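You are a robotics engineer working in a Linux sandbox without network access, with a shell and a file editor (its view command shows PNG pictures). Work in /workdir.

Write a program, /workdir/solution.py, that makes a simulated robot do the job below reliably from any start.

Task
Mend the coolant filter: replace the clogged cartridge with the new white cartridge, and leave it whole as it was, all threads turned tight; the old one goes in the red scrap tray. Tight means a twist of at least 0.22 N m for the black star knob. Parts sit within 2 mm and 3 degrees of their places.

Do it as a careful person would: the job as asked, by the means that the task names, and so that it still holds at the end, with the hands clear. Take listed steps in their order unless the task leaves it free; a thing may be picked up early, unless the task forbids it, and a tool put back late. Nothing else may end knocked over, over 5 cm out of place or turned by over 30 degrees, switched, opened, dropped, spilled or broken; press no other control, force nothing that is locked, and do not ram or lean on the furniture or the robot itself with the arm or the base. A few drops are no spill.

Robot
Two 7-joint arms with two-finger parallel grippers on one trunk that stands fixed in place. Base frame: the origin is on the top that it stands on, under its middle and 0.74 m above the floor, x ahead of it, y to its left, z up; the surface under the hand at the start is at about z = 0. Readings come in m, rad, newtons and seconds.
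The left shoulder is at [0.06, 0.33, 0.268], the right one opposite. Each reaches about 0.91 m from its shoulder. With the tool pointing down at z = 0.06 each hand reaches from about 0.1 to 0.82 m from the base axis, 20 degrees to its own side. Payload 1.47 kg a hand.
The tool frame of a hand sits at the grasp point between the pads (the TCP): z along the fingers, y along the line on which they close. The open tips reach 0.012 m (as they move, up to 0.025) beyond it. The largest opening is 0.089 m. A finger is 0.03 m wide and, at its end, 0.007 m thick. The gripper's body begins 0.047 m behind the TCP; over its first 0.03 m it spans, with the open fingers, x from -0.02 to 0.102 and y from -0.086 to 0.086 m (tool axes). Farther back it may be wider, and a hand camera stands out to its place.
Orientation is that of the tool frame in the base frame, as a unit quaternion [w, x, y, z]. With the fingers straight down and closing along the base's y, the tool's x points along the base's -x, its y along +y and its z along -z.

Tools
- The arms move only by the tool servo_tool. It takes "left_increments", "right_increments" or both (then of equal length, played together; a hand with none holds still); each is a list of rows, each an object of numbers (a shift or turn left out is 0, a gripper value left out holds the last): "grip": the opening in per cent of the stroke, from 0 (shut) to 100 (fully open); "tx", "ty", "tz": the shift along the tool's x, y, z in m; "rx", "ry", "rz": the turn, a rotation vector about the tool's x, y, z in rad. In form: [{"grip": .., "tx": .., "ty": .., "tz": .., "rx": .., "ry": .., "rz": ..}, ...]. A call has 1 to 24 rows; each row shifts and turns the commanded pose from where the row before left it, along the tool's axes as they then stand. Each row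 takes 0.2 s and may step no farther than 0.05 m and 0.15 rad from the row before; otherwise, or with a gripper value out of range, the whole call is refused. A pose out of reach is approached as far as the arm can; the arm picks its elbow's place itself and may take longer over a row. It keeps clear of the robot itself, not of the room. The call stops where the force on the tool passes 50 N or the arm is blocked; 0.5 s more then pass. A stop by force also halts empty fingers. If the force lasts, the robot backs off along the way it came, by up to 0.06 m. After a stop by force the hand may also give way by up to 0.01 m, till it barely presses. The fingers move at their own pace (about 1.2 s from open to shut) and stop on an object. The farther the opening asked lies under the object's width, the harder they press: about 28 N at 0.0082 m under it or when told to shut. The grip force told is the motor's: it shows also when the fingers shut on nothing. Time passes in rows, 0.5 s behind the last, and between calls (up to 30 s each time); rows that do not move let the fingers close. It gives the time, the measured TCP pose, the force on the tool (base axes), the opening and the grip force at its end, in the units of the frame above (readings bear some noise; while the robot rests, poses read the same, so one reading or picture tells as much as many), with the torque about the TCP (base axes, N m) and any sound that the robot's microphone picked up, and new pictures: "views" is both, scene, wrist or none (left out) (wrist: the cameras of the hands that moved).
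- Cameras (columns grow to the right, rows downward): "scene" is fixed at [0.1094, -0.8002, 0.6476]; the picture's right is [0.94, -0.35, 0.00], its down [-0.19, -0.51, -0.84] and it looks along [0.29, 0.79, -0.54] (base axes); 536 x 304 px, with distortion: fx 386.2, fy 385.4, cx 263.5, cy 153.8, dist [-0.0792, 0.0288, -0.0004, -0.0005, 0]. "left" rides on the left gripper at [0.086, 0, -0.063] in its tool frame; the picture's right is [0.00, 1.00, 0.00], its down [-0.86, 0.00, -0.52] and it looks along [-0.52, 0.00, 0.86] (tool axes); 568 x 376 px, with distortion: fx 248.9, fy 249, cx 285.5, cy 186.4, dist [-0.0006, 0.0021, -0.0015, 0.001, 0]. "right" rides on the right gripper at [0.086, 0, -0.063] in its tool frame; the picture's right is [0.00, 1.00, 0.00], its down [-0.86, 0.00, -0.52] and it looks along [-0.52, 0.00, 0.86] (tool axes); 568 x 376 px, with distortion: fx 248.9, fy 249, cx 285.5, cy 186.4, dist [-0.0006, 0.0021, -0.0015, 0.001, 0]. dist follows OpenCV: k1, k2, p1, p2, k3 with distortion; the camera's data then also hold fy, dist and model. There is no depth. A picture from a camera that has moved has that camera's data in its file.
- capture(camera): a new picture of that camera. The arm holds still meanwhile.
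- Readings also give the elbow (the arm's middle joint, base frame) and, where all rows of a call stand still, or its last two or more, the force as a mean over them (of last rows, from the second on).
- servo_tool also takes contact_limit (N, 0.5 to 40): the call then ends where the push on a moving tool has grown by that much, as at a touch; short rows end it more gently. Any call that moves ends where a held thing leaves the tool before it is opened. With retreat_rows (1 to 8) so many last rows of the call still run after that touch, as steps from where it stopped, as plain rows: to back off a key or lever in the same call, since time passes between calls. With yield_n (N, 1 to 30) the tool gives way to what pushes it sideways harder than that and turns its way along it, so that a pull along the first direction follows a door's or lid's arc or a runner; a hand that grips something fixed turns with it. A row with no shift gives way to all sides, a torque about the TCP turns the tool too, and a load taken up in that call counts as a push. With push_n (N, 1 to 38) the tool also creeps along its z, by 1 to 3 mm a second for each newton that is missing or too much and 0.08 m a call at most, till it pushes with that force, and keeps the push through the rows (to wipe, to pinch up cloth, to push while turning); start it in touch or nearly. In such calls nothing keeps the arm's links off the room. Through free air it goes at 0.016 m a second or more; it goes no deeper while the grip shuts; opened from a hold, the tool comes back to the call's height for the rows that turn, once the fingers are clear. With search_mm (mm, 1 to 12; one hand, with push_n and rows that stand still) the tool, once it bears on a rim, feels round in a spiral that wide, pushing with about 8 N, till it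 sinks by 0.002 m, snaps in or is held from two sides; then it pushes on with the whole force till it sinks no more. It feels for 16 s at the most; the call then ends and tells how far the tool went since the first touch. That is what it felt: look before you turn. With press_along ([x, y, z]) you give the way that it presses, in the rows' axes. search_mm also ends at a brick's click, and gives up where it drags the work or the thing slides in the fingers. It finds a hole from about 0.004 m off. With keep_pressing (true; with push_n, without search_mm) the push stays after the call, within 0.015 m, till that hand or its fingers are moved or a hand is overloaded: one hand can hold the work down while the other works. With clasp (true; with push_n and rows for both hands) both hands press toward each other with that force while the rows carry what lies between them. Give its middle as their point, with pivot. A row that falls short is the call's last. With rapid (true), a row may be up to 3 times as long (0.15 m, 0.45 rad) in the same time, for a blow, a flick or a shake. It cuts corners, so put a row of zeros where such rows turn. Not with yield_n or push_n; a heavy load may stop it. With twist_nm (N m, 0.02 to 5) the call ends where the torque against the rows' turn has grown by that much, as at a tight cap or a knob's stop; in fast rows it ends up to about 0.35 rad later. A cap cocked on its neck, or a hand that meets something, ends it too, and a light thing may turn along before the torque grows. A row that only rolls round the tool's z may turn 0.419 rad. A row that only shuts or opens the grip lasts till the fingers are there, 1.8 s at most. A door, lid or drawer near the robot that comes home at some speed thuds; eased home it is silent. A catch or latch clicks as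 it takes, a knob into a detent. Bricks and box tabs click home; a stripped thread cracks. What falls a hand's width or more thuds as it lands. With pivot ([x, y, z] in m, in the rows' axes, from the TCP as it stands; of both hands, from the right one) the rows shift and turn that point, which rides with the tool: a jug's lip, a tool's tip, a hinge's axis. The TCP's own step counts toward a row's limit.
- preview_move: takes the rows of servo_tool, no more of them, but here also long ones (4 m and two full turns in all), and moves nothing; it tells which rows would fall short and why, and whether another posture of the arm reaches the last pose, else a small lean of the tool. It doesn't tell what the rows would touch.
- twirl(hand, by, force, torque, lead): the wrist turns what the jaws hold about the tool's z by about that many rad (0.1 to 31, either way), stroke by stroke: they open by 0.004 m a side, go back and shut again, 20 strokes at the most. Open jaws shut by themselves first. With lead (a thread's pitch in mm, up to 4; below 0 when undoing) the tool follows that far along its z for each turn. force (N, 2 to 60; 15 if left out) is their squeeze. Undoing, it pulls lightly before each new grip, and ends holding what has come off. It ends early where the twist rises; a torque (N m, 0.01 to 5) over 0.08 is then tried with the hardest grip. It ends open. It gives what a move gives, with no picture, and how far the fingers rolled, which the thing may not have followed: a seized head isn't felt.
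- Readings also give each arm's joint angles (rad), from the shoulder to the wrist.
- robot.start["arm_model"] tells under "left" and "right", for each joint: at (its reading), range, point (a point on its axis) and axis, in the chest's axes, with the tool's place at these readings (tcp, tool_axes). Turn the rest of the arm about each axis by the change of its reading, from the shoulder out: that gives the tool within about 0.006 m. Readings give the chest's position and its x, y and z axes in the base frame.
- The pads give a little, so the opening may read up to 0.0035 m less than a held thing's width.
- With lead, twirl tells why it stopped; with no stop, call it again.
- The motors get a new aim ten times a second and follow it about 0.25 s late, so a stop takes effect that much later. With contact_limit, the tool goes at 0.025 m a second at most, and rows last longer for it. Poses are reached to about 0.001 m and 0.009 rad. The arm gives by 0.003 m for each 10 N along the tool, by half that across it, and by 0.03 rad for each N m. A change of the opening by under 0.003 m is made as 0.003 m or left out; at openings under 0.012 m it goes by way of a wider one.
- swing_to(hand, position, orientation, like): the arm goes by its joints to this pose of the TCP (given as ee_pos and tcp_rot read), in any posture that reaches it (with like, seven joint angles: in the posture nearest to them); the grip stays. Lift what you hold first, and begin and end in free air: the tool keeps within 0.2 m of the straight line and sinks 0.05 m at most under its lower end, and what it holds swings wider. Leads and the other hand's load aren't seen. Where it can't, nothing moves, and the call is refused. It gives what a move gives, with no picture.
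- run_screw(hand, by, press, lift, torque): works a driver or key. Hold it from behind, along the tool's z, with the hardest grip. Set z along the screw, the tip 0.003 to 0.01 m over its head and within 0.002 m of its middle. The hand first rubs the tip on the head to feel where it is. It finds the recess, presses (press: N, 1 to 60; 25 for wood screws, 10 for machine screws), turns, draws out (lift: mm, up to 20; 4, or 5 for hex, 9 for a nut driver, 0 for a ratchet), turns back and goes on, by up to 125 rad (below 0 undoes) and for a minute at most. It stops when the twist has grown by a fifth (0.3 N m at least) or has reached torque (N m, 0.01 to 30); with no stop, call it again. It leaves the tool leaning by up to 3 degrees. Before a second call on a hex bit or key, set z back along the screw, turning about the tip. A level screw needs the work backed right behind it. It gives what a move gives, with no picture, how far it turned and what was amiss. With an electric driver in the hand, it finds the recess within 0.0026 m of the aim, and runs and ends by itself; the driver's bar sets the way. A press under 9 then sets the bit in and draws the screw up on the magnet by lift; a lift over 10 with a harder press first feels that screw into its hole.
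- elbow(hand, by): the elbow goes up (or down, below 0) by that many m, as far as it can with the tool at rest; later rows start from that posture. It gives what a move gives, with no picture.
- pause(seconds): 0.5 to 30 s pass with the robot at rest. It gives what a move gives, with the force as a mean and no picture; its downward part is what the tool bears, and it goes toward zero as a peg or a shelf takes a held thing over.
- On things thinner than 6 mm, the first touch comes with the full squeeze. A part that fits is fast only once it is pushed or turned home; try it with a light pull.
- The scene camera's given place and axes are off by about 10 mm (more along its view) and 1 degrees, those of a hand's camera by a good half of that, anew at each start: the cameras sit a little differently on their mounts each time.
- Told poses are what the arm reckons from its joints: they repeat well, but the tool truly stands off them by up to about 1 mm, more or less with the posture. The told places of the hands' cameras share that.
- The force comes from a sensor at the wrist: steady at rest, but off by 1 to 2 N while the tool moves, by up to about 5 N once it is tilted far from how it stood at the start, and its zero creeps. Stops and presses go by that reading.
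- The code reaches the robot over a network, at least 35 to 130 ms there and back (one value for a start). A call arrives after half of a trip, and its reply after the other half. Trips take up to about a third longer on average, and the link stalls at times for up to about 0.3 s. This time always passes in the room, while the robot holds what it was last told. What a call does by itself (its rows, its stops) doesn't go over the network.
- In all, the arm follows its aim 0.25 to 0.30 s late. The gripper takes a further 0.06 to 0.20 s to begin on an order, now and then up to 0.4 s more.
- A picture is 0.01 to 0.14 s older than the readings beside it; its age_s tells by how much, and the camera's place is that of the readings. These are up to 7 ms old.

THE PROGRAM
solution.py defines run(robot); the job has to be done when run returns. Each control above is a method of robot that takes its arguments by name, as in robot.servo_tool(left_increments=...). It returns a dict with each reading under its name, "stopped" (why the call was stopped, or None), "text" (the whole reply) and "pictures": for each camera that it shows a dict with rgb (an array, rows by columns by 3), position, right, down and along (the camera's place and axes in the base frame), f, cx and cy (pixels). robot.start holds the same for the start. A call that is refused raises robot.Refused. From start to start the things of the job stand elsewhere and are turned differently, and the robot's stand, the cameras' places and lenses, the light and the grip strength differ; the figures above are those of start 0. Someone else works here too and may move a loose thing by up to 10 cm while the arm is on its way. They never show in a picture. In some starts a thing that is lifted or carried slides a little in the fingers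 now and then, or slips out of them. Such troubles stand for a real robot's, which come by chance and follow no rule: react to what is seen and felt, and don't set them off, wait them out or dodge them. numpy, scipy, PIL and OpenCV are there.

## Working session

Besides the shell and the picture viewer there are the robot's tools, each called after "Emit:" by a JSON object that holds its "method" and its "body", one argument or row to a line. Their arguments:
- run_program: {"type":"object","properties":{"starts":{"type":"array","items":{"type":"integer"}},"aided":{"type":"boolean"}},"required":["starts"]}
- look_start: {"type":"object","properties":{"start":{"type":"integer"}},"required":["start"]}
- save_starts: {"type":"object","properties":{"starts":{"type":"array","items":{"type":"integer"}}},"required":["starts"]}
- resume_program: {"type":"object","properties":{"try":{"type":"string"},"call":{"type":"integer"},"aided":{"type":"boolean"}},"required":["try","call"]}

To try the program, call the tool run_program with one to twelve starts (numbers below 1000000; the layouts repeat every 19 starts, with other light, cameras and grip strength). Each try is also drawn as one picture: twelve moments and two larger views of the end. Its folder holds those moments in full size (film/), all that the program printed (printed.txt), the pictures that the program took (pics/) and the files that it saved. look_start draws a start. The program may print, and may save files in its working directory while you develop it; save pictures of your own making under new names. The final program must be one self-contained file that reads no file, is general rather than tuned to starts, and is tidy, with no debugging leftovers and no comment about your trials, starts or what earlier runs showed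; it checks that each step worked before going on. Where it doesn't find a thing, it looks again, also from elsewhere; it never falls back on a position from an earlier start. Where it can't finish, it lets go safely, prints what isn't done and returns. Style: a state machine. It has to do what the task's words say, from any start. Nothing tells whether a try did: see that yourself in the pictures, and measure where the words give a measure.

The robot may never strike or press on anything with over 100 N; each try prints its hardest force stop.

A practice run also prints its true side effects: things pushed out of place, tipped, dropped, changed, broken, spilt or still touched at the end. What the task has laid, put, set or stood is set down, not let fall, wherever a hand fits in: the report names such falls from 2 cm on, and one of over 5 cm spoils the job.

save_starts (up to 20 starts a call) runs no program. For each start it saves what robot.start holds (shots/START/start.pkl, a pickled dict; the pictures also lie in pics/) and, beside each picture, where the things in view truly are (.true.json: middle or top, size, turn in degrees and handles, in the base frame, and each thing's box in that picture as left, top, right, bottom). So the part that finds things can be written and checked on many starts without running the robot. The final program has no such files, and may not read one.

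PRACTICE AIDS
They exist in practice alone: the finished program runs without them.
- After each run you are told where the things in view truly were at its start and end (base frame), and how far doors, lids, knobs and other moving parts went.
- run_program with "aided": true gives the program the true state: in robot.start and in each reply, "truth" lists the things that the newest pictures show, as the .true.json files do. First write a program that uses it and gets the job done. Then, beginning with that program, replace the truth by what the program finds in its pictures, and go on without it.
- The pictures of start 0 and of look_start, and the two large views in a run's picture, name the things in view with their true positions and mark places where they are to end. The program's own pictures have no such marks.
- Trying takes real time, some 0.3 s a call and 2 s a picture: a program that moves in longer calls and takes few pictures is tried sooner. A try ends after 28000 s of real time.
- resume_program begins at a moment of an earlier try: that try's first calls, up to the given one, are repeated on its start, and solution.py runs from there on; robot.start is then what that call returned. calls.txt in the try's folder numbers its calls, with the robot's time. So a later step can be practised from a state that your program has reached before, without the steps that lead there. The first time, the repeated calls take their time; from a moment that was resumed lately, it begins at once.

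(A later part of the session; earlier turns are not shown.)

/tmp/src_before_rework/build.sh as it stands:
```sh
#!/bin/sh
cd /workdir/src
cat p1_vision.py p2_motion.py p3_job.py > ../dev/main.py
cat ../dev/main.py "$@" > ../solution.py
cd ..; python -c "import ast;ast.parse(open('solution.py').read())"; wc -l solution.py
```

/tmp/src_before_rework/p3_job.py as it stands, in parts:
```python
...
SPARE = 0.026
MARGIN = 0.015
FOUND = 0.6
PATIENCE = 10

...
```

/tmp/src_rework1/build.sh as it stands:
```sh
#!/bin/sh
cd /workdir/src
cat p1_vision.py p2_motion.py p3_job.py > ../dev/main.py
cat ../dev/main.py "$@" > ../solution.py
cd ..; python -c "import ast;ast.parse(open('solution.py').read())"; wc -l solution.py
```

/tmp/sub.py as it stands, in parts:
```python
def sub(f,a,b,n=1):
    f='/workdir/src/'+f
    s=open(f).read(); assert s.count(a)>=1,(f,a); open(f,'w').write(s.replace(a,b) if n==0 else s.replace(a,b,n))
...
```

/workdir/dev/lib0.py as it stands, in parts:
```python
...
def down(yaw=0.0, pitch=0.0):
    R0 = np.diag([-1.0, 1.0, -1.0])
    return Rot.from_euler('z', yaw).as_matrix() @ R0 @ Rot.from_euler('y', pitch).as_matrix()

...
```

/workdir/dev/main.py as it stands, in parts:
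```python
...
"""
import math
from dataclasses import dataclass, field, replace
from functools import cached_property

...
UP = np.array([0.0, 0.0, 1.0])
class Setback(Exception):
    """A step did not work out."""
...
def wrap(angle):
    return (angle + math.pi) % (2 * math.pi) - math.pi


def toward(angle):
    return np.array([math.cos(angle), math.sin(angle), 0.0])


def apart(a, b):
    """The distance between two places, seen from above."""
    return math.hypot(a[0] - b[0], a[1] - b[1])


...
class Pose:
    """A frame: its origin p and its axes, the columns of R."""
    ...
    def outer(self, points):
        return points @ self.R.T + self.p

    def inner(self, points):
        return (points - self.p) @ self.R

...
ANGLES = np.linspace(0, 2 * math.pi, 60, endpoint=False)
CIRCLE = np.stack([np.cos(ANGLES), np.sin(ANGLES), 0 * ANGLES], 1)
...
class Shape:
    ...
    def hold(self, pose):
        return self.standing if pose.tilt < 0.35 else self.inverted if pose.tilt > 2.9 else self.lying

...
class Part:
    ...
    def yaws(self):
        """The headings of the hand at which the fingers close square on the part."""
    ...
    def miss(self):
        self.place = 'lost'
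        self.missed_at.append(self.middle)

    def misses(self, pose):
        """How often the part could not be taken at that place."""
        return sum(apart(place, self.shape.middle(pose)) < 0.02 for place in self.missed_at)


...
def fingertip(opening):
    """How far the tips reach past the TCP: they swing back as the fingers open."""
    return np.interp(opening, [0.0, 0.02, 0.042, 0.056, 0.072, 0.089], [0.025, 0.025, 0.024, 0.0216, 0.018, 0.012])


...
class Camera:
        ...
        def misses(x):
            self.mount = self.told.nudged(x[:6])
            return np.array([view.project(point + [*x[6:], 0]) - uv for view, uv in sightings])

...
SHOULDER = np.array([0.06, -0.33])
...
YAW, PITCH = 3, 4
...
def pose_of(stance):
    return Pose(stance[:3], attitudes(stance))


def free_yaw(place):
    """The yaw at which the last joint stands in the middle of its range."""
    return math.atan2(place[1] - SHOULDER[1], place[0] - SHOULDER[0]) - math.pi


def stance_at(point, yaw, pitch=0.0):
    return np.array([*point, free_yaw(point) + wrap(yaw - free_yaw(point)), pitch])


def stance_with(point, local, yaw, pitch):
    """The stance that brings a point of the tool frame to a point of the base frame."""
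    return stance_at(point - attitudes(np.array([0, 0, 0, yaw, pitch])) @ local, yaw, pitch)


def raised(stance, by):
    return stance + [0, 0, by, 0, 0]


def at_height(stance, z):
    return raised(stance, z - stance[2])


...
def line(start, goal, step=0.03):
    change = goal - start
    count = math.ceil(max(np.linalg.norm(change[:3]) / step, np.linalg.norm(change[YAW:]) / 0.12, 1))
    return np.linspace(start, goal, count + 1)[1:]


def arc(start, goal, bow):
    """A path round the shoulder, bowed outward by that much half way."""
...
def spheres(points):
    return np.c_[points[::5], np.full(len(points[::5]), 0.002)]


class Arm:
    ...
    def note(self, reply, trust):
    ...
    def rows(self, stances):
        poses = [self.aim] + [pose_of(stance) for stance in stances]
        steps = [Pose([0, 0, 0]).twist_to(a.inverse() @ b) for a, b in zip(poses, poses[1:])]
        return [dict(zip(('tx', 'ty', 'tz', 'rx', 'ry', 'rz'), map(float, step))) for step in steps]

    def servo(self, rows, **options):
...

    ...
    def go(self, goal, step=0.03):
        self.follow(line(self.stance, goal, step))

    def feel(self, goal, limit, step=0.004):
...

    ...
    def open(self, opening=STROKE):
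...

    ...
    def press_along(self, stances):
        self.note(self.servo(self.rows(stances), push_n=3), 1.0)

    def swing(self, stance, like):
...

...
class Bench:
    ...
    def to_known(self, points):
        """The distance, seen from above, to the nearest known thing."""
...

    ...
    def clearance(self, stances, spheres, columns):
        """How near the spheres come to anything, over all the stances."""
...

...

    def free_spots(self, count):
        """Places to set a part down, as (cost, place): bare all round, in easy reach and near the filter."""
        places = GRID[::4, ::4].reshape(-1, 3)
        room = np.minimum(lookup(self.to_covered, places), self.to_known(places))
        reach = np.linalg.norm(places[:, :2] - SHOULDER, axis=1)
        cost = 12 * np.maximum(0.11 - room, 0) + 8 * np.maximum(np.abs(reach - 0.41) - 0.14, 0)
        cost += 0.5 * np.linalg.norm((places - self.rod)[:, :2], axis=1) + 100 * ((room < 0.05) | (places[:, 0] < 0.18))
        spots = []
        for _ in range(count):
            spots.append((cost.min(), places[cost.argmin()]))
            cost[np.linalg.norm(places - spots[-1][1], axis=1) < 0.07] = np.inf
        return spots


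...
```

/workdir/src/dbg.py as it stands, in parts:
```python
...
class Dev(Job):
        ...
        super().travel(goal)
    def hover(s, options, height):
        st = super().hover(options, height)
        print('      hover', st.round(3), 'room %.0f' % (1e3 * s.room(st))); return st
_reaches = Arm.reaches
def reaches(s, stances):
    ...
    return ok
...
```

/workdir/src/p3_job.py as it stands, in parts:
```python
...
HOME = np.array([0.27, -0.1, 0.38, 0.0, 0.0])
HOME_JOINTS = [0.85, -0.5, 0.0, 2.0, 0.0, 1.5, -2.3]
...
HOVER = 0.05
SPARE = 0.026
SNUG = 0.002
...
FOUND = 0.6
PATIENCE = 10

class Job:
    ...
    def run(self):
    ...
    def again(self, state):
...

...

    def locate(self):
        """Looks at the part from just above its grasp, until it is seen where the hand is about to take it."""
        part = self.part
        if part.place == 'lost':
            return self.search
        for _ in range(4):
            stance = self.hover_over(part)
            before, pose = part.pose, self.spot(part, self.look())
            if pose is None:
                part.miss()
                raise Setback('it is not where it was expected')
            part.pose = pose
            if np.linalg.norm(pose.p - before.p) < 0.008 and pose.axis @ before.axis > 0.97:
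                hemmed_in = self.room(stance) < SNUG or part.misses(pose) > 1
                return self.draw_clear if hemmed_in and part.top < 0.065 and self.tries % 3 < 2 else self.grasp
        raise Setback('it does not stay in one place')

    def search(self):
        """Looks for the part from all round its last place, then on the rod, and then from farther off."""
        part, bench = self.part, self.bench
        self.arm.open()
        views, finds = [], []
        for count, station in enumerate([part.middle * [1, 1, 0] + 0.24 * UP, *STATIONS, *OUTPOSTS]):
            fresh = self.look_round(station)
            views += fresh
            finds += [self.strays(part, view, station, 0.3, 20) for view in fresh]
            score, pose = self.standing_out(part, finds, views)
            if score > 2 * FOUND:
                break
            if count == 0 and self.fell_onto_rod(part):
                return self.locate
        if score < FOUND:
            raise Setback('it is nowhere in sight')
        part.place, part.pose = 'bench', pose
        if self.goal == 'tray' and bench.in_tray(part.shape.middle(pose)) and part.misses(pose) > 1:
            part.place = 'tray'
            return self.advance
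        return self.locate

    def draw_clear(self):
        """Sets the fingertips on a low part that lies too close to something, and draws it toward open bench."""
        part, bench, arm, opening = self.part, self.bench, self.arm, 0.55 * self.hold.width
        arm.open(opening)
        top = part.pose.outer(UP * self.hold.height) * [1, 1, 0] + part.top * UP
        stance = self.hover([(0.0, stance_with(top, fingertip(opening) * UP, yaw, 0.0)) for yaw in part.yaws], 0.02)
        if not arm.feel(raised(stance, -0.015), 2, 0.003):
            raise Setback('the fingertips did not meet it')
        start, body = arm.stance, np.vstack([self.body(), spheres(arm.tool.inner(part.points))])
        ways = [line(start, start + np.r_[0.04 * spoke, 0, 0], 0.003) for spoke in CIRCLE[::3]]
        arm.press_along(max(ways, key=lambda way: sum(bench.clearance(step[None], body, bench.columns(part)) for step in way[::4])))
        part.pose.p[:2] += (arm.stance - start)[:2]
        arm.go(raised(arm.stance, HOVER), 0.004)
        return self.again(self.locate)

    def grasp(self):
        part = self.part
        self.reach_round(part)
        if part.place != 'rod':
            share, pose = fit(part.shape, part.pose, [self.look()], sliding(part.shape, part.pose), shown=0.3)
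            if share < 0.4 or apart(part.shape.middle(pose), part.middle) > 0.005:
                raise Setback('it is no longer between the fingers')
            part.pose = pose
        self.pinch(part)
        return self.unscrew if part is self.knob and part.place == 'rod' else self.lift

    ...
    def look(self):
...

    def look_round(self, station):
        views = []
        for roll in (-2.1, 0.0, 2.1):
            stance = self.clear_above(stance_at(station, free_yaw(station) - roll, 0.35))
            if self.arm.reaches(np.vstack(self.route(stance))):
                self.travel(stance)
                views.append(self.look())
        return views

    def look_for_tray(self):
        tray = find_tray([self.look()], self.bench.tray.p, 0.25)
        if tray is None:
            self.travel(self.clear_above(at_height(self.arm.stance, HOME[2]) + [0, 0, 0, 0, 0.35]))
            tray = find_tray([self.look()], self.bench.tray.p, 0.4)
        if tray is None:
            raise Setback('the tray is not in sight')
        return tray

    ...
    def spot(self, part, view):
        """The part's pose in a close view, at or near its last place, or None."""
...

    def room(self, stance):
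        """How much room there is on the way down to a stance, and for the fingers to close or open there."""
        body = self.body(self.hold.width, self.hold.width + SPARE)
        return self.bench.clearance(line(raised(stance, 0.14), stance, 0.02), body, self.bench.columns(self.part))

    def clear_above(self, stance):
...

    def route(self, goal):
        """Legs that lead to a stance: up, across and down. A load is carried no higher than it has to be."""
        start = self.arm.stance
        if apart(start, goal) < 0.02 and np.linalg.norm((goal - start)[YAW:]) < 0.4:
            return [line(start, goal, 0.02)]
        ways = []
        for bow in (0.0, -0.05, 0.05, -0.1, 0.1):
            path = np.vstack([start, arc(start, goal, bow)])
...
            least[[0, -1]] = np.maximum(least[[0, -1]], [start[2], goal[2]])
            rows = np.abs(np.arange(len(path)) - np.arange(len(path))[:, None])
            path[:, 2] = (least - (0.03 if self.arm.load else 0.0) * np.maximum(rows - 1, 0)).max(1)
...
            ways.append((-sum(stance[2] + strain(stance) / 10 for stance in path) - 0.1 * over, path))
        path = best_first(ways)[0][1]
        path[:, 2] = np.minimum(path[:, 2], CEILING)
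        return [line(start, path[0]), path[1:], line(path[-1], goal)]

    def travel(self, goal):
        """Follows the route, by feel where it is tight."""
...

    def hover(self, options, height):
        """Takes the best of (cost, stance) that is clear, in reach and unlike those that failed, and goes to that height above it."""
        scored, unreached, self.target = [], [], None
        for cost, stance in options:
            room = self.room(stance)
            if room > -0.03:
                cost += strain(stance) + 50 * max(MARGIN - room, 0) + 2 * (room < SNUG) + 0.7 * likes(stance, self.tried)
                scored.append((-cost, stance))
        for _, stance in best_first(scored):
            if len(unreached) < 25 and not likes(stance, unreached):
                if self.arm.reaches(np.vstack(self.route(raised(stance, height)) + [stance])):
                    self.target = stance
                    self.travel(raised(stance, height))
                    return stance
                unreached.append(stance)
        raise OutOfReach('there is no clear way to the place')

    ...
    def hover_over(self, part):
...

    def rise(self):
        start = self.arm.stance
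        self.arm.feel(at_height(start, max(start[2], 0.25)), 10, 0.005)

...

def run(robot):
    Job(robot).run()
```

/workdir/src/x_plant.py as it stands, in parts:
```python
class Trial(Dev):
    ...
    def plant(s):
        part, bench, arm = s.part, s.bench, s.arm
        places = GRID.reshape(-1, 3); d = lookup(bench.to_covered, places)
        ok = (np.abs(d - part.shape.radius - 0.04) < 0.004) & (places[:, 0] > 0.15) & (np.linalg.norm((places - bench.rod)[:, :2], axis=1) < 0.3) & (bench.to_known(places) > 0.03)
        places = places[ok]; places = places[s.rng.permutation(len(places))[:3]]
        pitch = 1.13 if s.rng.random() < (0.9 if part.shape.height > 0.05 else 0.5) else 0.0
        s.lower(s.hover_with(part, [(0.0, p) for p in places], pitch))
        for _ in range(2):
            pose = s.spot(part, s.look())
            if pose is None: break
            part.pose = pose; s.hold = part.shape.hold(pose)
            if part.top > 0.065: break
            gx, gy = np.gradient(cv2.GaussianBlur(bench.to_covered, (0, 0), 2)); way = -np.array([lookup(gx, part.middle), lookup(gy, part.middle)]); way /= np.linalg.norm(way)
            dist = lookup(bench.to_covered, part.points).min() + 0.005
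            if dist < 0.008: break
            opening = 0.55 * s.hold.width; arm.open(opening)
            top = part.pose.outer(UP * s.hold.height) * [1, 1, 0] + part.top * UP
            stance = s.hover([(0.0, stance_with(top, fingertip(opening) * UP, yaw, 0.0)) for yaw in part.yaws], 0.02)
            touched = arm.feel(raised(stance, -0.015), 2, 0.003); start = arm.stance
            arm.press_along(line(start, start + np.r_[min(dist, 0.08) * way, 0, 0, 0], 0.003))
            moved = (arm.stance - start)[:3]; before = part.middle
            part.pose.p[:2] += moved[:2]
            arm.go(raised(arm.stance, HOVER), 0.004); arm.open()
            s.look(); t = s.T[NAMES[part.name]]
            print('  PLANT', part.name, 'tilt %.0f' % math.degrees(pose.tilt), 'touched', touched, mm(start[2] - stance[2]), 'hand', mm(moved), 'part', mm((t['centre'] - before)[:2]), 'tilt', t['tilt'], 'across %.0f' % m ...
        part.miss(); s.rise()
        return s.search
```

```bash
cd /workdir; cat > /tmp/ed4.py <<'E'
exec(open('/tmp/sub.py').read())
sub(V, "import math\n", "import math\nfrom contextlib import suppress\n")
a=open('/workdir/src/'+J).read()
i=a.index('    def locate(self'); k=a.index('    def search(self')
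a=a[:i]+'''    def locate(self):
        """Looks at the part from just above its grasp, until it is seen where the hand is about to take it."""
        part = self.part
        if part.place == 'lost':
            return self.search
        may_draw = part.top < 0.065 and self.tries % 4 < 3
        if may_draw and part.misses(part.pose) > 1:
            return self.draw_clear
        for _ in range(4):
            stance = self.hover_over(part)
            before, pose = part.pose, self.spot(part, self.look())
            if pose is None:
                part.miss()
                raise Setback('it is not where it was expected')
            part.pose = pose
            if np.linalg.norm(pose.p - before.p) < 0.008 and pose.axis @ before.axis > 0.97:
                return self.draw_clear if may_draw and self.room(stance) < SNUG else self.grasp
        raise Setback('it does not stay in one place')

'''+a[k:]
i=a.index('    def draw_clear(self'); k=a.index('    def grasp(self')
a=a[:i]+'''    def draw_clear(self):
        """Sets the fingertips on a low part that lies too close to something, and draws it toward open bench."""
        part, arm = self.part, self.arm
        self.hold, way = part.shape.hold(part.pose), self.bench.way_to_room(part)
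        arm.open(0.55 * self.hold.width)
        top = part.pose.outer(UP * self.hold.height) * [1, 1, 0] + part.top * UP
        options = []
        for yaw in part.yaws[0] + ANGLES[::5]:
            behind = top - 0.4 * part.shape.radius * (way @ toward(yaw)) * toward(yaw)
            askew = np.abs(wrap(part.yaws - yaw)).min()
            options += [(0.5 * askew + pitch, stance_with(behind, [-0.015 * bool(pitch), 0, fingertip(arm.width)], yaw, pitch))
                        for pitch in (0.0, 0.4, 0.8)]
        if not arm.feel(raised(self.hover(options, 0.02, arm.width), -0.02), 2, 0.003):
            raise Setback('the fingertips did not meet it')
        start = arm.stance
        arm.press_along(line(start, start + np.r_[DRAW * way, 0, 0], 0.003))
        part.pose = Pose(part.pose.p + 0.8 * DRAW * way, part.pose.R)
        arm.go(raised(arm.stance, HOVER), 0.004)
        return self.again(self.locate)

'''+a[k:]
i=a.index('    def look_round(self'); k=a.index('    def look_for_tray(self')
a=a[:i]+'''    def look_round(self, station):
        """Views to all sides from a station, which is moved into easy reach if it lies outside."""
        station = np.r_[SHOULDER - np.clip(apart(station, SHOULDER), 0.26, 0.58) * toward(free_yaw(station))[:2], station[2]]
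        views = []
        for roll in (-2.1, 0.0, 2.1):
            stance = self.clear_above(stance_at(station, free_yaw(station) - roll - 0.1 * (self.tries % 3), 0.35))
            try:
                if self.arm.reaches(np.vstack(self.route(stance))):
                    self.travel(stance)
                    views.append(self.look())
            except OutOfReach:
                self.go_home()
        return views

'''+a[k:]
i=a.index('    def rise(self'); k=a.index('def run(robot')
a=a[:i]+'''    def rise(self, height=0.25):
        start = self.arm.stance
        with suppress(OutOfReach):
            self.arm.feel(at_height(start, max(start[2], height)), 10, 0.005)

    def go_home(self):
        goal = raised(HOME, 0.05 * bool(self.arm.load))
        self.rise(goal[2])
        self.arm.swing(goal, HOME_JOINTS)


'''+a[k:]
open('/workdir/src/'+J,'w').write(a)
sub(J, '''    def room(self, stance):
        """How much room there is on the way down to a stance, and for the fingers to close or open there."""
        body = self.body(self.hold.width, self.hold.width + SPARE)
''', '''    def room(self, stance, *openings):
        """How much room there is on the way down to a stance; without openings, also for closing on the part there."""
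        body = self.body(*openings or (self.hold.width, self.hold.width + SPARE))
''')
sub(J, "def hover(self, options, height):", "def hover(self, options, height, *openings):")
sub(J, "            room = self.room(stance)\n", "            room = self.room(stance, *openings)\n")
sub('dbg.py', "def hover(s, options, height):\n        st = super().hover(options, height)", "def hover(s, options, height, *o):\n        st = super().hover(options, height, *o)")
sub('dbg.py', "s.room(st)", "s.room(st, *o)")
sub(J, "PATIENCE = 10", "PATIENCE = 14")
sub(M, "MARGIN = 0.015\n", "MARGIN = 0.015\nDRAW = 0.045\n")
sub(M, "        self.note(self.servo(self.rows(stances), push_n=3), 1.0)", "        self.note(self.servo(self.rows(stances), push_n=3, press_along=(-UP @ self.aim.R).tolist()), 1.0)")
sub(M, '''    def free_spots(self''', '''    def way_to_room(self, part):
        """The level direction in which a part gains the most room and comes within easier reach."""
        start, columns = stance_at(part.middle, 0.0), self.columns(part)
        body = spheres(pose_of(start).inner(part.points))

        def merit(way):
            steps = line(start, start + np.r_[DRAW * way, 0, 0], DRAW / 3)
            return sum(self.clearance(step[None], body, columns) - max(abs(apart(step, SHOULDER) - 0.43) - 0.2, 0) for step in steps)
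        return max(CIRCLE[::3], key=merit)

    def free_spots(self''')
sub(J, '''        """Legs that lead to a stance: up, across and down. A load is carried no higher than it has to be."""
''', '''        """Legs that lead to a stance: up, across with the wrist nearly upright, and down. A load is carried no higher than it has to be."""
''')
sub(J, '''        ways = []
        for bow in (0.0, -0.05, 0.05, -0.1, 0.1):
            path = np.vstack([start, arc(start, goal, bow)])
''', '''        first, last = (np.r_[stance[:PITCH], np.clip(stance[PITCH], -0.35, 0.35)] for stance in (start, goal))
        ways = []
        for bow in (0.0, -0.05, 0.05, -0.1, 0.1):
            path = np.vstack([start, line(start, first)[:-1], arc(first, last, bow), line(last, goal)[1:]])
''')
E
python /tmp/ed4.py; grep -n "def route" -A22 src/p3_job.py
```

```text
485:    def route(self, goal):
486-        """Legs that lead to a stance: up, across with the wrist nearly upright, and down. A load is carried no higher than it has to be."""
487-        start = self.arm.stance
488-        if apart(start, goal) < 0.02 and np.linalg.norm((goal - start)[YAW:]) < 0.4:
489-            return [line(start, goal, 0.02)]
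490-        first, last = (np.r_[stance[:PITCH], np.clip(stance[PITCH], -0.35, 0.35)] for stance in (start, goal))
491-        ways = []
492-        for bow in (0.0, -0.05, 0.05, -0.1, 0.1):
493-            path = np.vstack([start, line(start, first)[:-1], arc(first, last, bow), line(last, goal)[1:]])
494-            least = self.bench.skyline(path, self.body(), CARRY - MARGIN if self.arm.load else 0.08)
495-            least[[0, -1]] = np.maximum(least[[0, -1]], [start[2], goal[2]])
496-            rows = np.abs(np.arange(len(path)) - np.arange(len(path))[:, None])
497-            path[:, 2] = (least - (0.03 if self.arm.load else 0.0) * np.maximum(rows - 1, 0)).max(1)
498-            over = np.sum(self.bench.to_known(path[:, :3]) < 0.02) if self.arm.load else 0
499-            ways.append((-sum(stance[2] + strain(stance) / 10 for stance in path) - 0.1 * over, path))
500-        path = best_first(ways)[0][1]
501-        path[:, 2] = np.minimum(path[:, 2], CEILING)
502-        return [line(start, path[0]), path[1:], line(path[-1], goal)]
503-
504-    def travel(self, goal):
505-        """Follows the route, by feel where it is tight."""
506-        legs, body, columns = self.route(goal), self.body(), self.bench.columns(self.part)
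507-        for leg in legs:
```

```bash
cd /workdir; python - <<'E'
exec(open('/tmp/sub.py').read())
sub(J, "line(start, first)[:-1], arc(first, last, bow), line(last, goal)[1:]", "line(start, first), arc(first, last, bow), line(last, goal)")
sub('x_plant.py', "for yaw in part.yaws], 0.02)", "for yaw in part.yaws], 0.02, opening)")
sub('x_plant.py', "            stance = s.hover([(0.0, stance_with(top, fingertip(opening) * UP, yaw, 0.0)) for yaw in part.yaws], 0.02, opening)\n", "            try: stance = s.hover([(0.0, stance_with(top, fingertip(opening) * UP, yaw, 0.0)) for yaw in part.yaws], 0.02, opening)\n            except OutOfReach: break\n")
sub('x_plant.py', "& (bench.to_known(places) > 0.03)", "& (bench.to_known(places) > 0.03) & ((np.linalg.norm(places[:, :2] - SHOULDER, axis=1) > 0.2) | (s.rng.random() < 0.3))")
sub('x_plant.py', "places[s.rng.permutation(len(places))[:3]]", "places[s.rng.permutation(len(places))[:2]]")
sub('x_plant.py', "part.shape.radius - 0.04)", "part.shape.radius - 0.045)")
E
src/build.sh dbg.py x_plant.py; cd dev; python smoke.py | tail -3
```

```text
1677 solution.py
retainer 180 grasp pitch 0.0 release 1.03 -> rest 121 121 hover cpu 0.2
clogged cartridge 0 grasp pitch 0.0 release 0.0 -> rest 0 0 hover cpu 0.1
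clogged cartridge 90 grasp pitch 0.0 release 1.13 -> rest 0 0 hover cpu 0.0
```

Emit:
{"method": "run_program", "body": {
  "starts": [57,62,58,63],
  "aided": true
}}

```text
start 57: the program ran to its end; ended at 3446 s after 1542 calls; force stops 0; side effects: none; picture: runs/026_start57/film.png
truly, at the start (base frame, m): white cartridge middle [0.13, -0.182, 0.032], turned -103.0 degrees; blue filter housing middle [0.21, -0.05, 0.087], turned -90.0 degrees; black star knob middle [0.21, -0.05, 0.143], turned -90.0 degrees; scrap top [0.309, 0.128, 0.004], turned -104.0 degrees; red scrap tray middle [0.309, 0.128, 0.018], turned -104.0 degrees; leaflet middle [0.578, -0.141, 0.133], turned -86.0 degrees
truly, at the end (base frame, m): white cartridge middle [0.21, -0.05, 0.074], turned -77.0 degrees; yellow retainer middle [0.209, -0.05, 0.112], turned 127.0 degrees; blue filter housing middle [0.323, -0.19, 0.028], turned -140.0 degrees; black star knob middle [0.355, -0.159, 0.012], turned -114.0 degrees; clogged cartridge middle [0.309, 0.125, 0.024], turned -89.0 degrees; scrap top [0.309, 0.128, 0.004], turned -104.0 degrees; blue soft jaw middle [0.46, -0.67, 0.012], turned -83.0 degrees; ear defenders middle [0.62, -0.55, 0.041], turned -80.0 degrees
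star knob: there is no clear way to the place
housing: it slipped out of the fingers
retainer: stopped in row 8 (right hand): the held thing left the tool; the commanded pose is now the measured one
retainer: the hand met something on its way
clogged cartridge: the arm fell short
housing: it is not where it was expected
housing: it is nowhere in sight
housing: it is nowhere in sight
housing: it is nowhere in sight
housing: it is nowhere in sight
housing: it is nowhere in sight
housing: it is nowhere in sight
housing: it is nowhere in sight
housing: it is nowhere in sight
housing: it is nowhere in sight
housing: it is nowhere in sight
housing: it is nowhere in sight
housing: it is nowhere in sight
housing: it is nowhere in sight
housing: it is nowhere in sight
Not done: housing onto the filter, star knob onto the filter, knob tightened.

start 62: the program ran to its end; ended at 1433 s after 594 calls; force stops 0; side effects: none; picture: runs/026_start62/film.png
truly, at the start (base frame, m): white cartridge middle [0.282, -0.161, 0.032], turned -173.0 degrees; blue filter housing middle [0.21, -0.15, 0.087], turned -90.0 degrees; black star knob middle [0.21, -0.15, 0.143], turned -90.0 degrees; scrap top [0.173, 0.123, 0.004], turned -124.0 degrees; leaflet middle [0.482, -0.186, 0.133], turned -71.0 degrees
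truly, at the end (base frame, m): white cartridge middle [0.21, -0.15, 0.074], turned 151.0 degrees; blue filter housing middle [0.21, -0.15, 0.087], turned -91.0 degrees; black star knob middle [0.21, -0.15, 0.142], turned -162.0 degrees; clogged cartridge middle [0.178, 0.121, 0.025], turned 89.0 degrees; scrap top [0.173, 0.123, 0.004], turned -124.0 degrees; leaflet middle [0.485, -0.197, 0.133], turned -71.0 degrees
star knob: it slipped out of the fingers
clogged cartridge: it is not where it was expected
Done: the new cartridge is in, the knob is tight and the clogged cartridge is in the tray.

start 58: the program ran to its end; ended at 1271 s after 525 calls; force stops 0; side effects: none; picture: runs/026_start58/film.png
truly, at the start (base frame, m): white cartridge middle [0.084, 0.04, 0.032], turned -68.0 degrees; blue filter housing middle [0.21, 0.0, 0.087], turned -90.0 degrees; black star knob middle [0.21, 0.0, 0.143], turned -90.0 degrees; scrap top [0.294, 0.18, 0.004], turned -75.0 degrees; leaflet middle [0.514, -0.098, 0.133], turned -95.0 degrees; red scrap tray middle [0.294, 0.18, 0.018], turned -75.0 degrees
truly, at the end (base frame, m): blue filter housing middle [0.21, 0.0, 0.087], turned -97.0 degrees; black star knob middle [0.21, 0.0, 0.142], turned -134.0 degrees; clogged cartridge middle [0.294, 0.18, 0.024], turned -90.0 degrees; scrap top [0.294, 0.18, 0.004], turned -75.0 degrees; red scrap tray middle [0.294, 0.18, 0.018], turned -75.0 degrees; leaflet middle [0.514, -0.098, 0.133], turned -95.0 degrees
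housing: there is no clear way to the place
Done: the new cartridge is in, the knob is tight and the clogged cartridge is in the tray.

start 63: the program ran to its end; ended at 1340 s after 533 calls; force stops 0; side effects: none; picture: runs/026_start63/film.png
truly, at the start (base frame, m): white cartridge middle [0.327, -0.203, 0.032], turned 91.0 degrees; blue filter housing middle [0.26, -0.05, 0.087], turned -90.0 degrees; black star knob middle [0.26, -0.05, 0.143], turned -90.0 degrees; scrap top [0.216, 0.19, 0.004], turned -53.0 degrees; leaflet middle [0.56, 0.078, 0.133], turned -109.0 degrees; red scrap tray middle [0.216, 0.19, 0.018], turned -53.0 degrees
truly, at the end (base frame, m): white cartridge middle [0.26, -0.05, 0.074], turned 110.0 degrees; blue filter housing middle [0.26, -0.05, 0.087], turned 82.0 degrees; black star knob middle [0.26, -0.05, 0.142], turned 135.0 degrees; clogged cartridge middle [0.215, 0.192, 0.025], turned -90.0 degrees; scrap top [0.216, 0.19, 0.004], turned -53.0 degrees; leaflet middle [0.56, 0.078, 0.133], turned -109.0 degrees; red scrap tray middle [0.216, 0.19, 0.018], turned -53.0 degrees
star knob: it slipped out of the fingers
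star knob: it is not where it was set down
new cartridge: stopped in row 2 (right hand): the arm was blocked; the commanded pose is now the measured one
Done: the new cartridge is in, the knob is tight and the clogged cartridge is in the tray.
```

```bash
cd /workdir/runs; cat > /tmp/ev.sh <<'E'
#!/bin/sh
grep -vE "no reach|gap |twirl|travel load|^ (recover|reset_posture|lift|unscrew|calibrate|survey|prepare)" $1/full.txt | sed -E 's/ cpu +[0-9.]+//; s/ w [0-9.]+ j/ j/; s/  +/ /g' | cut -c1-${2:-170}
E
chmod +x /tmp/ev.sh; /tmp/ev.sh 026_start57 | sed -n '5,150p'
```

```text
 on_rod #20 [ 0.21 -0.05 0.142] tilt 0.0 err [-0.0, -0.2, -0.7] true tilt 0 over seat -0.2
 locate star knob t 110 [ 0.21 -0.05 0.212 -0.001 0. ] j [1.3, -0.5, -0.2, 2.6, -0.1, 1.1, -2.0]
 hover [ 0.21 -0.05 0.162 0.008 0. ] room 92
 grasp star knob t 116 [ 0.21 -0.05 0.162 0.009 0.001] j [1.3, -0.4, -0.2, 2.7, -0.1, 0.9, -2.0]
 plant star knob t 303 [ 0.209 -0.05 0.188 1.59 0.008] j [2.2, -0.9, -0.9, 2.6, -0.7, 1.3, -3.0]
star knob: there is no clear way to the place
 hover [ 0.34 -0.18 0.031 -0.628 0. ] room 47
 spot #21 [ 0.339 -0.181 0.011] tilt 0.0 err [0.1, -0.5, -0.6] true tilt 0 share 0.79
 set_down star knob t 329 [ 0.339 -0.18 0.081 -0.624 -0.003] j [0.6, -0.2, -0.2, 2.8, -0.1, 0.6, -2.0]
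 hover [ 0.21 -0.05 0.12 0. 0. ] room 53
 on_rod #22 [ 0.21 -0.05 0.086] tilt 0.0 err [0.0, -0.4, -0.7] true tilt 0 over seat 0.1
 locate housing t 336 [ 0.21 -0.05 0.17 -0.002 -0.001] j [1.0, -0.5, 0.1, 2.6, 0.0, 0.9, -2.1]
 hover [ 0.21 -0.05 0.12 0. 0. ] room 53
 grasp housing t 341 [ 0.21 -0.05 0.12 -0.001 0.001] j [1.0, -0.4, 0.1, 2.7, 0.0, 0.8, -2.1]
 hover [ 0.19 0.107 0.059 -0.628 1.13 ] room 17
 spot #23 [0.152 0.132 0.026] tilt 89.2 err [-0.5, -0.8, -1.7] true tilt 90 share 0.96
 hover [ 0.156 0.129 0.079 -0.631 0. ] room 59
 PLANT housing tilt 89 touched True -4.2 hand [39.4, -13.8, 0.0] part [19.5, -1.2] tilt 90 across 17
 spot #25 [0.171 0.13 0.027] tilt 90.6 err [0.3, -0.6, -0.8] true tilt 90 share 0.95
 hover [ 0.176 0.127 0.08 -0.565 0. ] room 47
 PLANT housing tilt 91 touched True -5.9 hand [19.9, -6.8, 0.1] part [9.7, -0.4] tilt 90 across 15
 plant housing t 395 [ 0.196 0.121 0.25 -0.563 -0.002] j [1.0, -0.0, 0.3, 2.0, 0.0, 1.2, -1.3]
 ranked 1.69 [0.18 0.132 0.027] tilt 86.8 err [-1.3, 1.6, -0.5] true tilt 90
 search housing t 411 [ 0.191 0.123 0.24 -3.952 0.348] j [0.6, 0.2, 0.9, 1.8, -0.4, 1.5, 2.4]
 hover [ 0.175 0.135 0.039 -0.573 0. ] room 33
 spot #30 [0.181 0.13 0.026] tilt 88.0 err [-0.3, 0.2, -1.6] true tilt 90 share 0.78
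 locate housing t 427 [ 0.175 0.135 0.089 -0.573 -0. ] j [0.7, 0.3, 0.6, 2.2, -0.2, 0.7, -1.1]
 hover [ 0.176 0.133 0.038 -0.571 0. ] room 32
 grasp housing t 434 [ 0.176 0.133 0.038 -0.57 0. ] j [0.8, 0.4, 0.6, 2.2, -0.4, 0.6, -1.0]
 set_down housing t 441 [ 0.358 -0.098 0.076 -0.762 -0.004] j [0.7, -0.0, -0.1, 2.6, -0.0, 0.6, -1.7]
housing: it slipped out of the fingers
 locate housing t 450 [ 0.356 -0.097 0.187 -0.764 -0.008] j [0.7, -0.3, -0.1, 2.4, -0.0, 1.0, -1.7]
 ranked 1.90 [ 0.336 -0.059 0.025] tilt 92.0 err [-1.6, 0.2, -3.2] true tilt 90
 search housing t 466 [ 0.362 -0.1 0.24 -4.689 0.352] j [-0.4, -0.3, 1.1, 2.1, -0.0, 1.4, 2.2]
 hover [ 0.345 -0.067 0.035 -3.908 -0.5 ] room 32
 spot #35 [ 0.338 -0.059 0.028] tilt 90.0 err [-0.5, -0.4, -0.1] true tilt 90 share 0.92
 locate housing t 477 [ 0.344 -0.067 0.085 -3.908 -0.501] j [0.0, 0.1, 0.5, 2.4, 0.6, 0.9, 0.9]
 hover [ 0.346 -0.067 0.038 -3.904 -0.5 ] room 32
 grasp housing t 484 [ 0.346 -0.067 0.038 -3.904 -0.501] j [0.0, 0.2, 0.5, 2.4, 0.6, 0.7, 0.8]
 hover [ 0.343 -0.329 0.055 -1.257 1.071] room 60
 spot #37 [ 0.34 -0.32 0.044] tilt 0.0 err [0.1, -0.1, -0.8] true tilt 0 share 0.91
 set_down housing t 502 [ 0.343 -0.328 0.107 -1.261 1.07 ] j [-0.2, 0.2, -0.4, 2.4, 0.7, 1.5, -2.8]
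 locate retainer t 508 [ 0.343 -0.326 0.188 -1.247 0.352] j [-0.1, -0.5, -0.1, 2.6, 0.3, 1.2, -2.2]
retainer: stopped in row 8 (right hand): the held thing left the tool; the commanded pose is now the measured one
 hover [ 0.21 -0.05 0.137 -0.628 0. ] room 67
 on_rod #38 [ 0.21 -0.05 0.112] tilt 0.0 err [-0.3, -0.3, 0.0] true tilt 0 over seat 0.3
 locate retainer t 518 [ 0.21 -0.05 0.188 -0.628 -0. ] j [0.6, -0.5, 0.4, 2.6, 0.2, 1.0, -1.6]
 hover [ 0.21 -0.05 0.138 -0.628 0. ] room 68
 grasp retainer t 523 [ 0.21 -0.05 0.137 -0.628 -0. ] j [0.6, -0.4, 0.5, 2.7, 0.3, 0.8, -1.6]
 plant retainer t 541 [ 0.16 0.09 0.073 -1.887 1.137] j [1.7, 0.7, -0.2, 2.8, 0.1, -1.5, 0.2]
retainer: the hand met something on its way
 hover [ 0.3 -0.46 0.036 -1.571 0. ] room 20
 spot #39 [ 0.3 -0.459 0.011] tilt 0.0 err [-0.5, -0.7, -0.3] true tilt 0 share 0.95
 set_down retainer t 568 [ 0.3 -0.459 0.086 -1.571 0.003] j [-0.7, -0.4, 0.3, 2.9, 0.2, 0.7, -2.2]
 hover [ 0.21 -0.05 0.108 0. 0. ] room 39
 on_rod #40 [ 0.21 -0.05 0.073] tilt 0.0 err [0.0, -0.4, -0.6] true tilt 0 over seat -0.6
 locate clogged cartridge t 578 [ 0.21 -0.05 0.158 0. -0.002] j [0.7, -0.5, 0.4, 2.7, 0.2, 0.9, -2.2]
 hover [ 0.21 -0.05 0.107 0. 0. ] room 38
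 grasp clogged cartridge t 583 [ 0.21 -0.05 0.107 -0. 0.001] j [0.7, -0.3, 0.4, 2.7, 0.2, 0.7, -2.2]
 hover [ 0.311 -0.154 0.047 -1.885 1.13 ] room 7
 spot #41 NONE true [0.318, -0.132, 0.02] tilt 90 
 plant clogged cartridge t 601 [ 0.311 -0.154 0.098 -1.887 1.129] j [0.0, -0.2, -0.0, 3.1, 1.7, 1.0, -2.8]
 ranked 0.00 NONE true [0.318, -0.132, 0.02] tilt 90
 search clogged cartridge t 604 [ 0.311 -0.154 0.098 -1.887 1.129] j [0.0, -0.2, -0.0, 3.1, 1.7, 1.0, -2.8]
clogged cartridge: the arm fell short
 locate clogged cartridge t 608 [ 0.27 -0.1 0.38 0. -0.002] j [0.9, -0.5, -0.0, 2.1, -0.0, 1.6, -2.3]
 ranked 1.50 [ 0.318 -0.133 0.021] tilt 90.7 err [-0.4, -0.9, 0.6] true tilt 90
 search clogged cartridge t 626 [ 0.32 -0.125 0.24 -4.672 0.35 ] j [0.2, -0.3, 0.6, 2.3, -0.1, 1.4, 2.3]
 hover [ 0.32 -0.125 0.033 -1.906 -0.5 ] room 8
 spot #45 [ 0.318 -0.133 0.021] tilt 89.6 err [-0.5, -0.5, 0.5] true tilt 90 share 0.77
 locate clogged cartridge t 644 [ 0.32 -0.125 0.083 -1.906 -0.501] j [0.7, 0.1, 0.1, 2.3, -0.2, 1.2, -0.3]
 hover [ 0.32 -0.124 0.033 -1.903 -0.5 ] room 9
 grasp clogged cartridge t 650 [ 0.32 -0.125 0.033 -1.904 -0.501] j [0.8, 0.3, 0.0, 2.3, -0.3, 1.0, -0.3]
 hover [ 0.302 0.125 0.038 0. -0.5 ] room 18
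 tray #47 [0.305 0.13 0. ] [0.309, 0.128, 0.018]
 spot #48 [0.309 0.125 0.024] tilt 89.6 err [0.2, -0.2, 0.0] true tilt 90 share 0.73
 tray #49 [0.315 0.13 0. ] [0.309, 0.128, 0.018]
 discard clogged cartridge t 668 [ 0.301 0.125 0.187 0.006 -0.501] j [1.0, 0.1, 0.3, 2.1, -0.7, 0.9, -1.5]
 hover [ 0.13 -0.182 0.066 0. 0. ] room 14
 spot #50 [ 0.13 -0.183 0.032] tilt 0.0 err [-0.5, -0.6, 0.0] true tilt 0 share 0.88
 locate new cartridge t 674 [ 0.129 -0.182 0.116 -0.001 -0. ] j [0.9, -1.3, 0.4, 3.2, 0.4, 1.3, -2.3]
 hover [ 0.133 -0.183 0.066 0. 0.26 ] room 35
 grasp new cartridge t 681 [ 0.133 -0.182 0.066 -0.001 0.261] j [0.7, -0.8, 0.2, 3.1, 0.4, 1.0, -2.5]
 hover [ 0.196 0.152 0.056 -0.942 1.13 ] room 11
 spot #52 NONE true [0.193, 0.158, 0.021] tilt 90 
 plant new cartridge t 702 [ 0.197 0.153 0.25 -0.944 1.131] j [0.0, -0.1, 0.9, 2.3, 1.4, 1.1, -2.2]
 ranked 1.80 [0.193 0.158 0.021] tilt 89.9 err [0.0, -0.4, -0.2] true tilt 90
 search new cartridge t 725 [ 0.18 0.175 0.24 -3.907 0.348] j [1.2, 0.3, 0.3, 1.6, -0.4, 1.5, 2.4]
 hover [ 0.192 0.159 0.035 -0.956 0. ] room 15
 spot #56 [0.193 0.157 0.021] tilt 89.7 err [-0.4, -0.9, -0.4] true tilt 90 share 0.78
 locate new cartridge t 743 [ 0.192 0.159 0.085 -0.955 0. ] j [0.9, 0.3, 0.4, 2.1, -0.2, 0.8, -0.7]
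 hover [ 0.191 0.159 0.035 -0.956 0. ] room 16
 grasp new cartridge t 750 [ 0.192 0.159 0.035 -0.957 0. ] j [1.0, 0.4, 0.4, 2.1, -0.3, 0.6, -0.7]
 hover [ 0.213 -0.569 0.045 -2.199 1.13 ] room 29
 spot #58 [ 0.208 -0.577 0.032] tilt 0.0 err [-0.9, -0.3, -0.0] true tilt 180 share 0.93
 set_down new cartridge t 773 [ 0.213 -0.569 0.095 -2.197 1.129] j [-0.9, 0.4, -0.6, 2.3, 0.7, 1.7, -3.0]
 hover [ 0.208 -0.577 0.066 -2.199 0. ] room 98
 spot #59 [ 0.208 -0.577 0.032] tilt 0.0 err [-0.5, -0.3, -0.0] true tilt 180 share 0.96
 locate new cartridge t 778 [ 0.208 -0.577 0.117 -2.199 -0. ] j [-0.9, -0.5, -0.2, 2.8, -0.1, 0.8, -1.9]
 hover [ 0.208 -0.577 0.066 -2.199 0. ] room 98
 grasp new cartridge t 785 [ 0.208 -0.577 0.066 -2.199 0.001] j [-0.8, -0.3, -0.2, 2.9, -0.1, 0.6, -1.9]
 hover [ 0.21 -0.05 0.23 0. 0. ] room 24
 regauge #61 True slide [-0.3, -0.2, 0.1] [ 0.212 -0.05 0.196] tilt 0.5 err [-0.4, -0.1, -0.0] true tilt 180 over seat 122.0
 insert new cartridge t 805 [ 0.21 -0.05 0.109 -0.004 -0.002] j [1.0, -0.3, 0.1, 2.7, 0.0, 0.7, -2.1]
 on_rod #62 [ 0.21 -0.05 0.074] tilt 0.0 err [-2.0, 0.2, -122.0] true tilt 180 UNSEEN over seat -0.0
 check_seat new cartridge t 809 [ 0.21 -0.05 0.159 0.006 -0.002] j [1.0, -0.4, 0.1, 2.7, 0.0, 0.9, -2.1]
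 hover [ 0.3 -0.459 0.036 -1.571 0. ] room 19
 spot #63 [ 0.286 -0.37 0.011] tilt 0.0 err [-14.4, 88.1, -0.3] true tilt 0 UNSEEN share 0.92
 hover [ 0.286 -0.37 0.036 -5.341 0. ] room 16
 spot #64 [ 0.286 -0.37 0.011] tilt 0.0 err [-14.1, 88.5, -0.3] true tilt 0 UNSEEN share 0.92
 locate retainer t 831 [ 0.286 -0.37 0.086 -5.341 -0. ] j [-0.8, -0.8, 0.8, 3.0, 0.7, 0.9, 1.5]
 hover [ 0.286 -0.37 0.036 -5.341 0. ] room 16
 grasp retainer t 837 [ 0.286 -0.369 0.036 -5.341 -0. ] j [-0.6, -0.5, 0.7, 3.1, 0.6, 0.5, 1.6]
 hover [ 0.21 -0.05 0.199 -0.628 0. ] room 18
 regauge #66 True slide [-0.0, -0.1, 0.1] [ 0.21 -0.051 0.173] tilt 0.3 err [-90.3, 407.4, 162.4] true tilt 0 UNSEEN over seat 61.7
 regauge #67 True slide [-0.0, 0.0, 0.2] [ 0.209 -0.05 0.111] tilt 0.3 err [0.1, -0.5, -1.1] true tilt 0 over seat -0.8
 insert retainer t 874 [ 0.21 -0.051 0.137 -0.658 -0.001] j [1.0, -0.4, 0.1, 2.7, 0.0, 0.8, -1.4]
 on_rod #68 [ 0.21 -0.051 0.111] tilt 0.0 err [0.5, -0.5, -1.0] true tilt 0 over seat -0.7
 check_seat retainer t 878 [ 0.209 -0.051 0.186 -0.658 0. ] j [1.0, -0.5, 0.1, 2.6, 0.0, 1.0, -1.4]
 hover [ 0.34 -0.32 0.078 -1.257 0. ] room 94
 spot #69 NONE true [0.323, -0.19, 0.028] tilt 90 
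 locate housing t 885 [ 0.34 -0.32 0.128 -1.256 -0. ] j [0.4, -0.6, -0.4, 2.8, -0.3, 0.9, -1.6]
housing: it is not where it was expected
 locate housing t 891 [ 0.34 -0.32 0.25 -1.255 -0. ] j [0.5, -0.7, -0.3, 2.6, -0.2, 1.3, -1.6]
 ranked 0.29 [ 0.335 -0.204 0.044] tilt 180.0 err [11.5, -14.2, 16.2] true tilt 90
 on_rod #73 NONE true [0.323, -0.19, 0.028] tilt 90 
 ranked 0.44 [0.247 0.003 0.028] tilt 89.4 err [-75.9, 192.9, -0.2] true tilt 90
 ranked 0.49 [ 0.335 -0.204 0.044] tilt 180.0 err [11.5, -14.2, 16.2] true tilt 90
 ranked 0.48 [ 0.335 -0.204 0.044] tilt 180.0 err [11.5, -14.2, 16.2] true tilt 90
 ranked 0.48 [ 0.335 -0.204 0.044] tilt 180.0 err [11.5, -14.2, 16.2] true tilt 90
 ranked 0.48 [ 0.335 -0.204 0.044] tilt 180.0 err [11.5, -14.2, 16.2] true tilt 90
 search housing t 1054 [ 0.25 -0.62 0.261 -6.334 0.353] j [-1.6, -0.3, 0.7, 2.2, -0.1, 1.4, 2.3]
housing: it is nowhere in sight
 locate housing t 1061 [ 0.25 -0.62 0.261 -6.333 0.353] j [-1.6, -0.3, 0.7, 2.2, -0.1, 1.4, 2.3]
 ranked 0.36 [ 0.333 -0.203 0.044] tilt 0.0 err [9.9, -13.0, 16.2] true tilt 90
 on_rod #92 NONE true [0.323, -0.19, 0.028] tilt 90 
 ranked 0.34 [0.246 0.003 0.028] tilt 89.6 err [-76.9, 192.9, -0.2] true tilt 90
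 ranked 0.52 [ 0.333 -0.203 0.044] tilt 0.0 err [9.9, -13.0, 16.2] true tilt 90
 ranked 0.50 [ 0.333 -0.203 0.044] tilt 0.0 err [9.9, -13.0, 16.2] true tilt 90
 ranked 0.50 [ 0.333 -0.203 0.044] tilt 0.0 err [9.9, -13.0, 16.2] true tilt 90
 ranked 0.50 [ 0.333 -0.203 0.044] tilt 0.0 err [9.9, -13.0, 16.2] true tilt 90
 search housing t 1238 [ 0.25 -0.62 0.26 -6.432 0.349] j [-1.7, -0.3, 0.8, 2.2, -0.0, 1.4, 2.3]
housing: it is nowhere in sight
 locate housing t 1244 [ 0.25 -0.62 0.26 -6.432 0.349] j [-1.7, -0.3, 0.8, 2.2, -0.0, 1.4, 2.3]
 ranked 0.17 [ 0.315 -0.19 0.044] tilt 0.0 err [-8.4, 0.4, 16.2] true tilt 90
 on_rod #111 NONE true [0.323, -0.19, 0.028] tilt 90 
```

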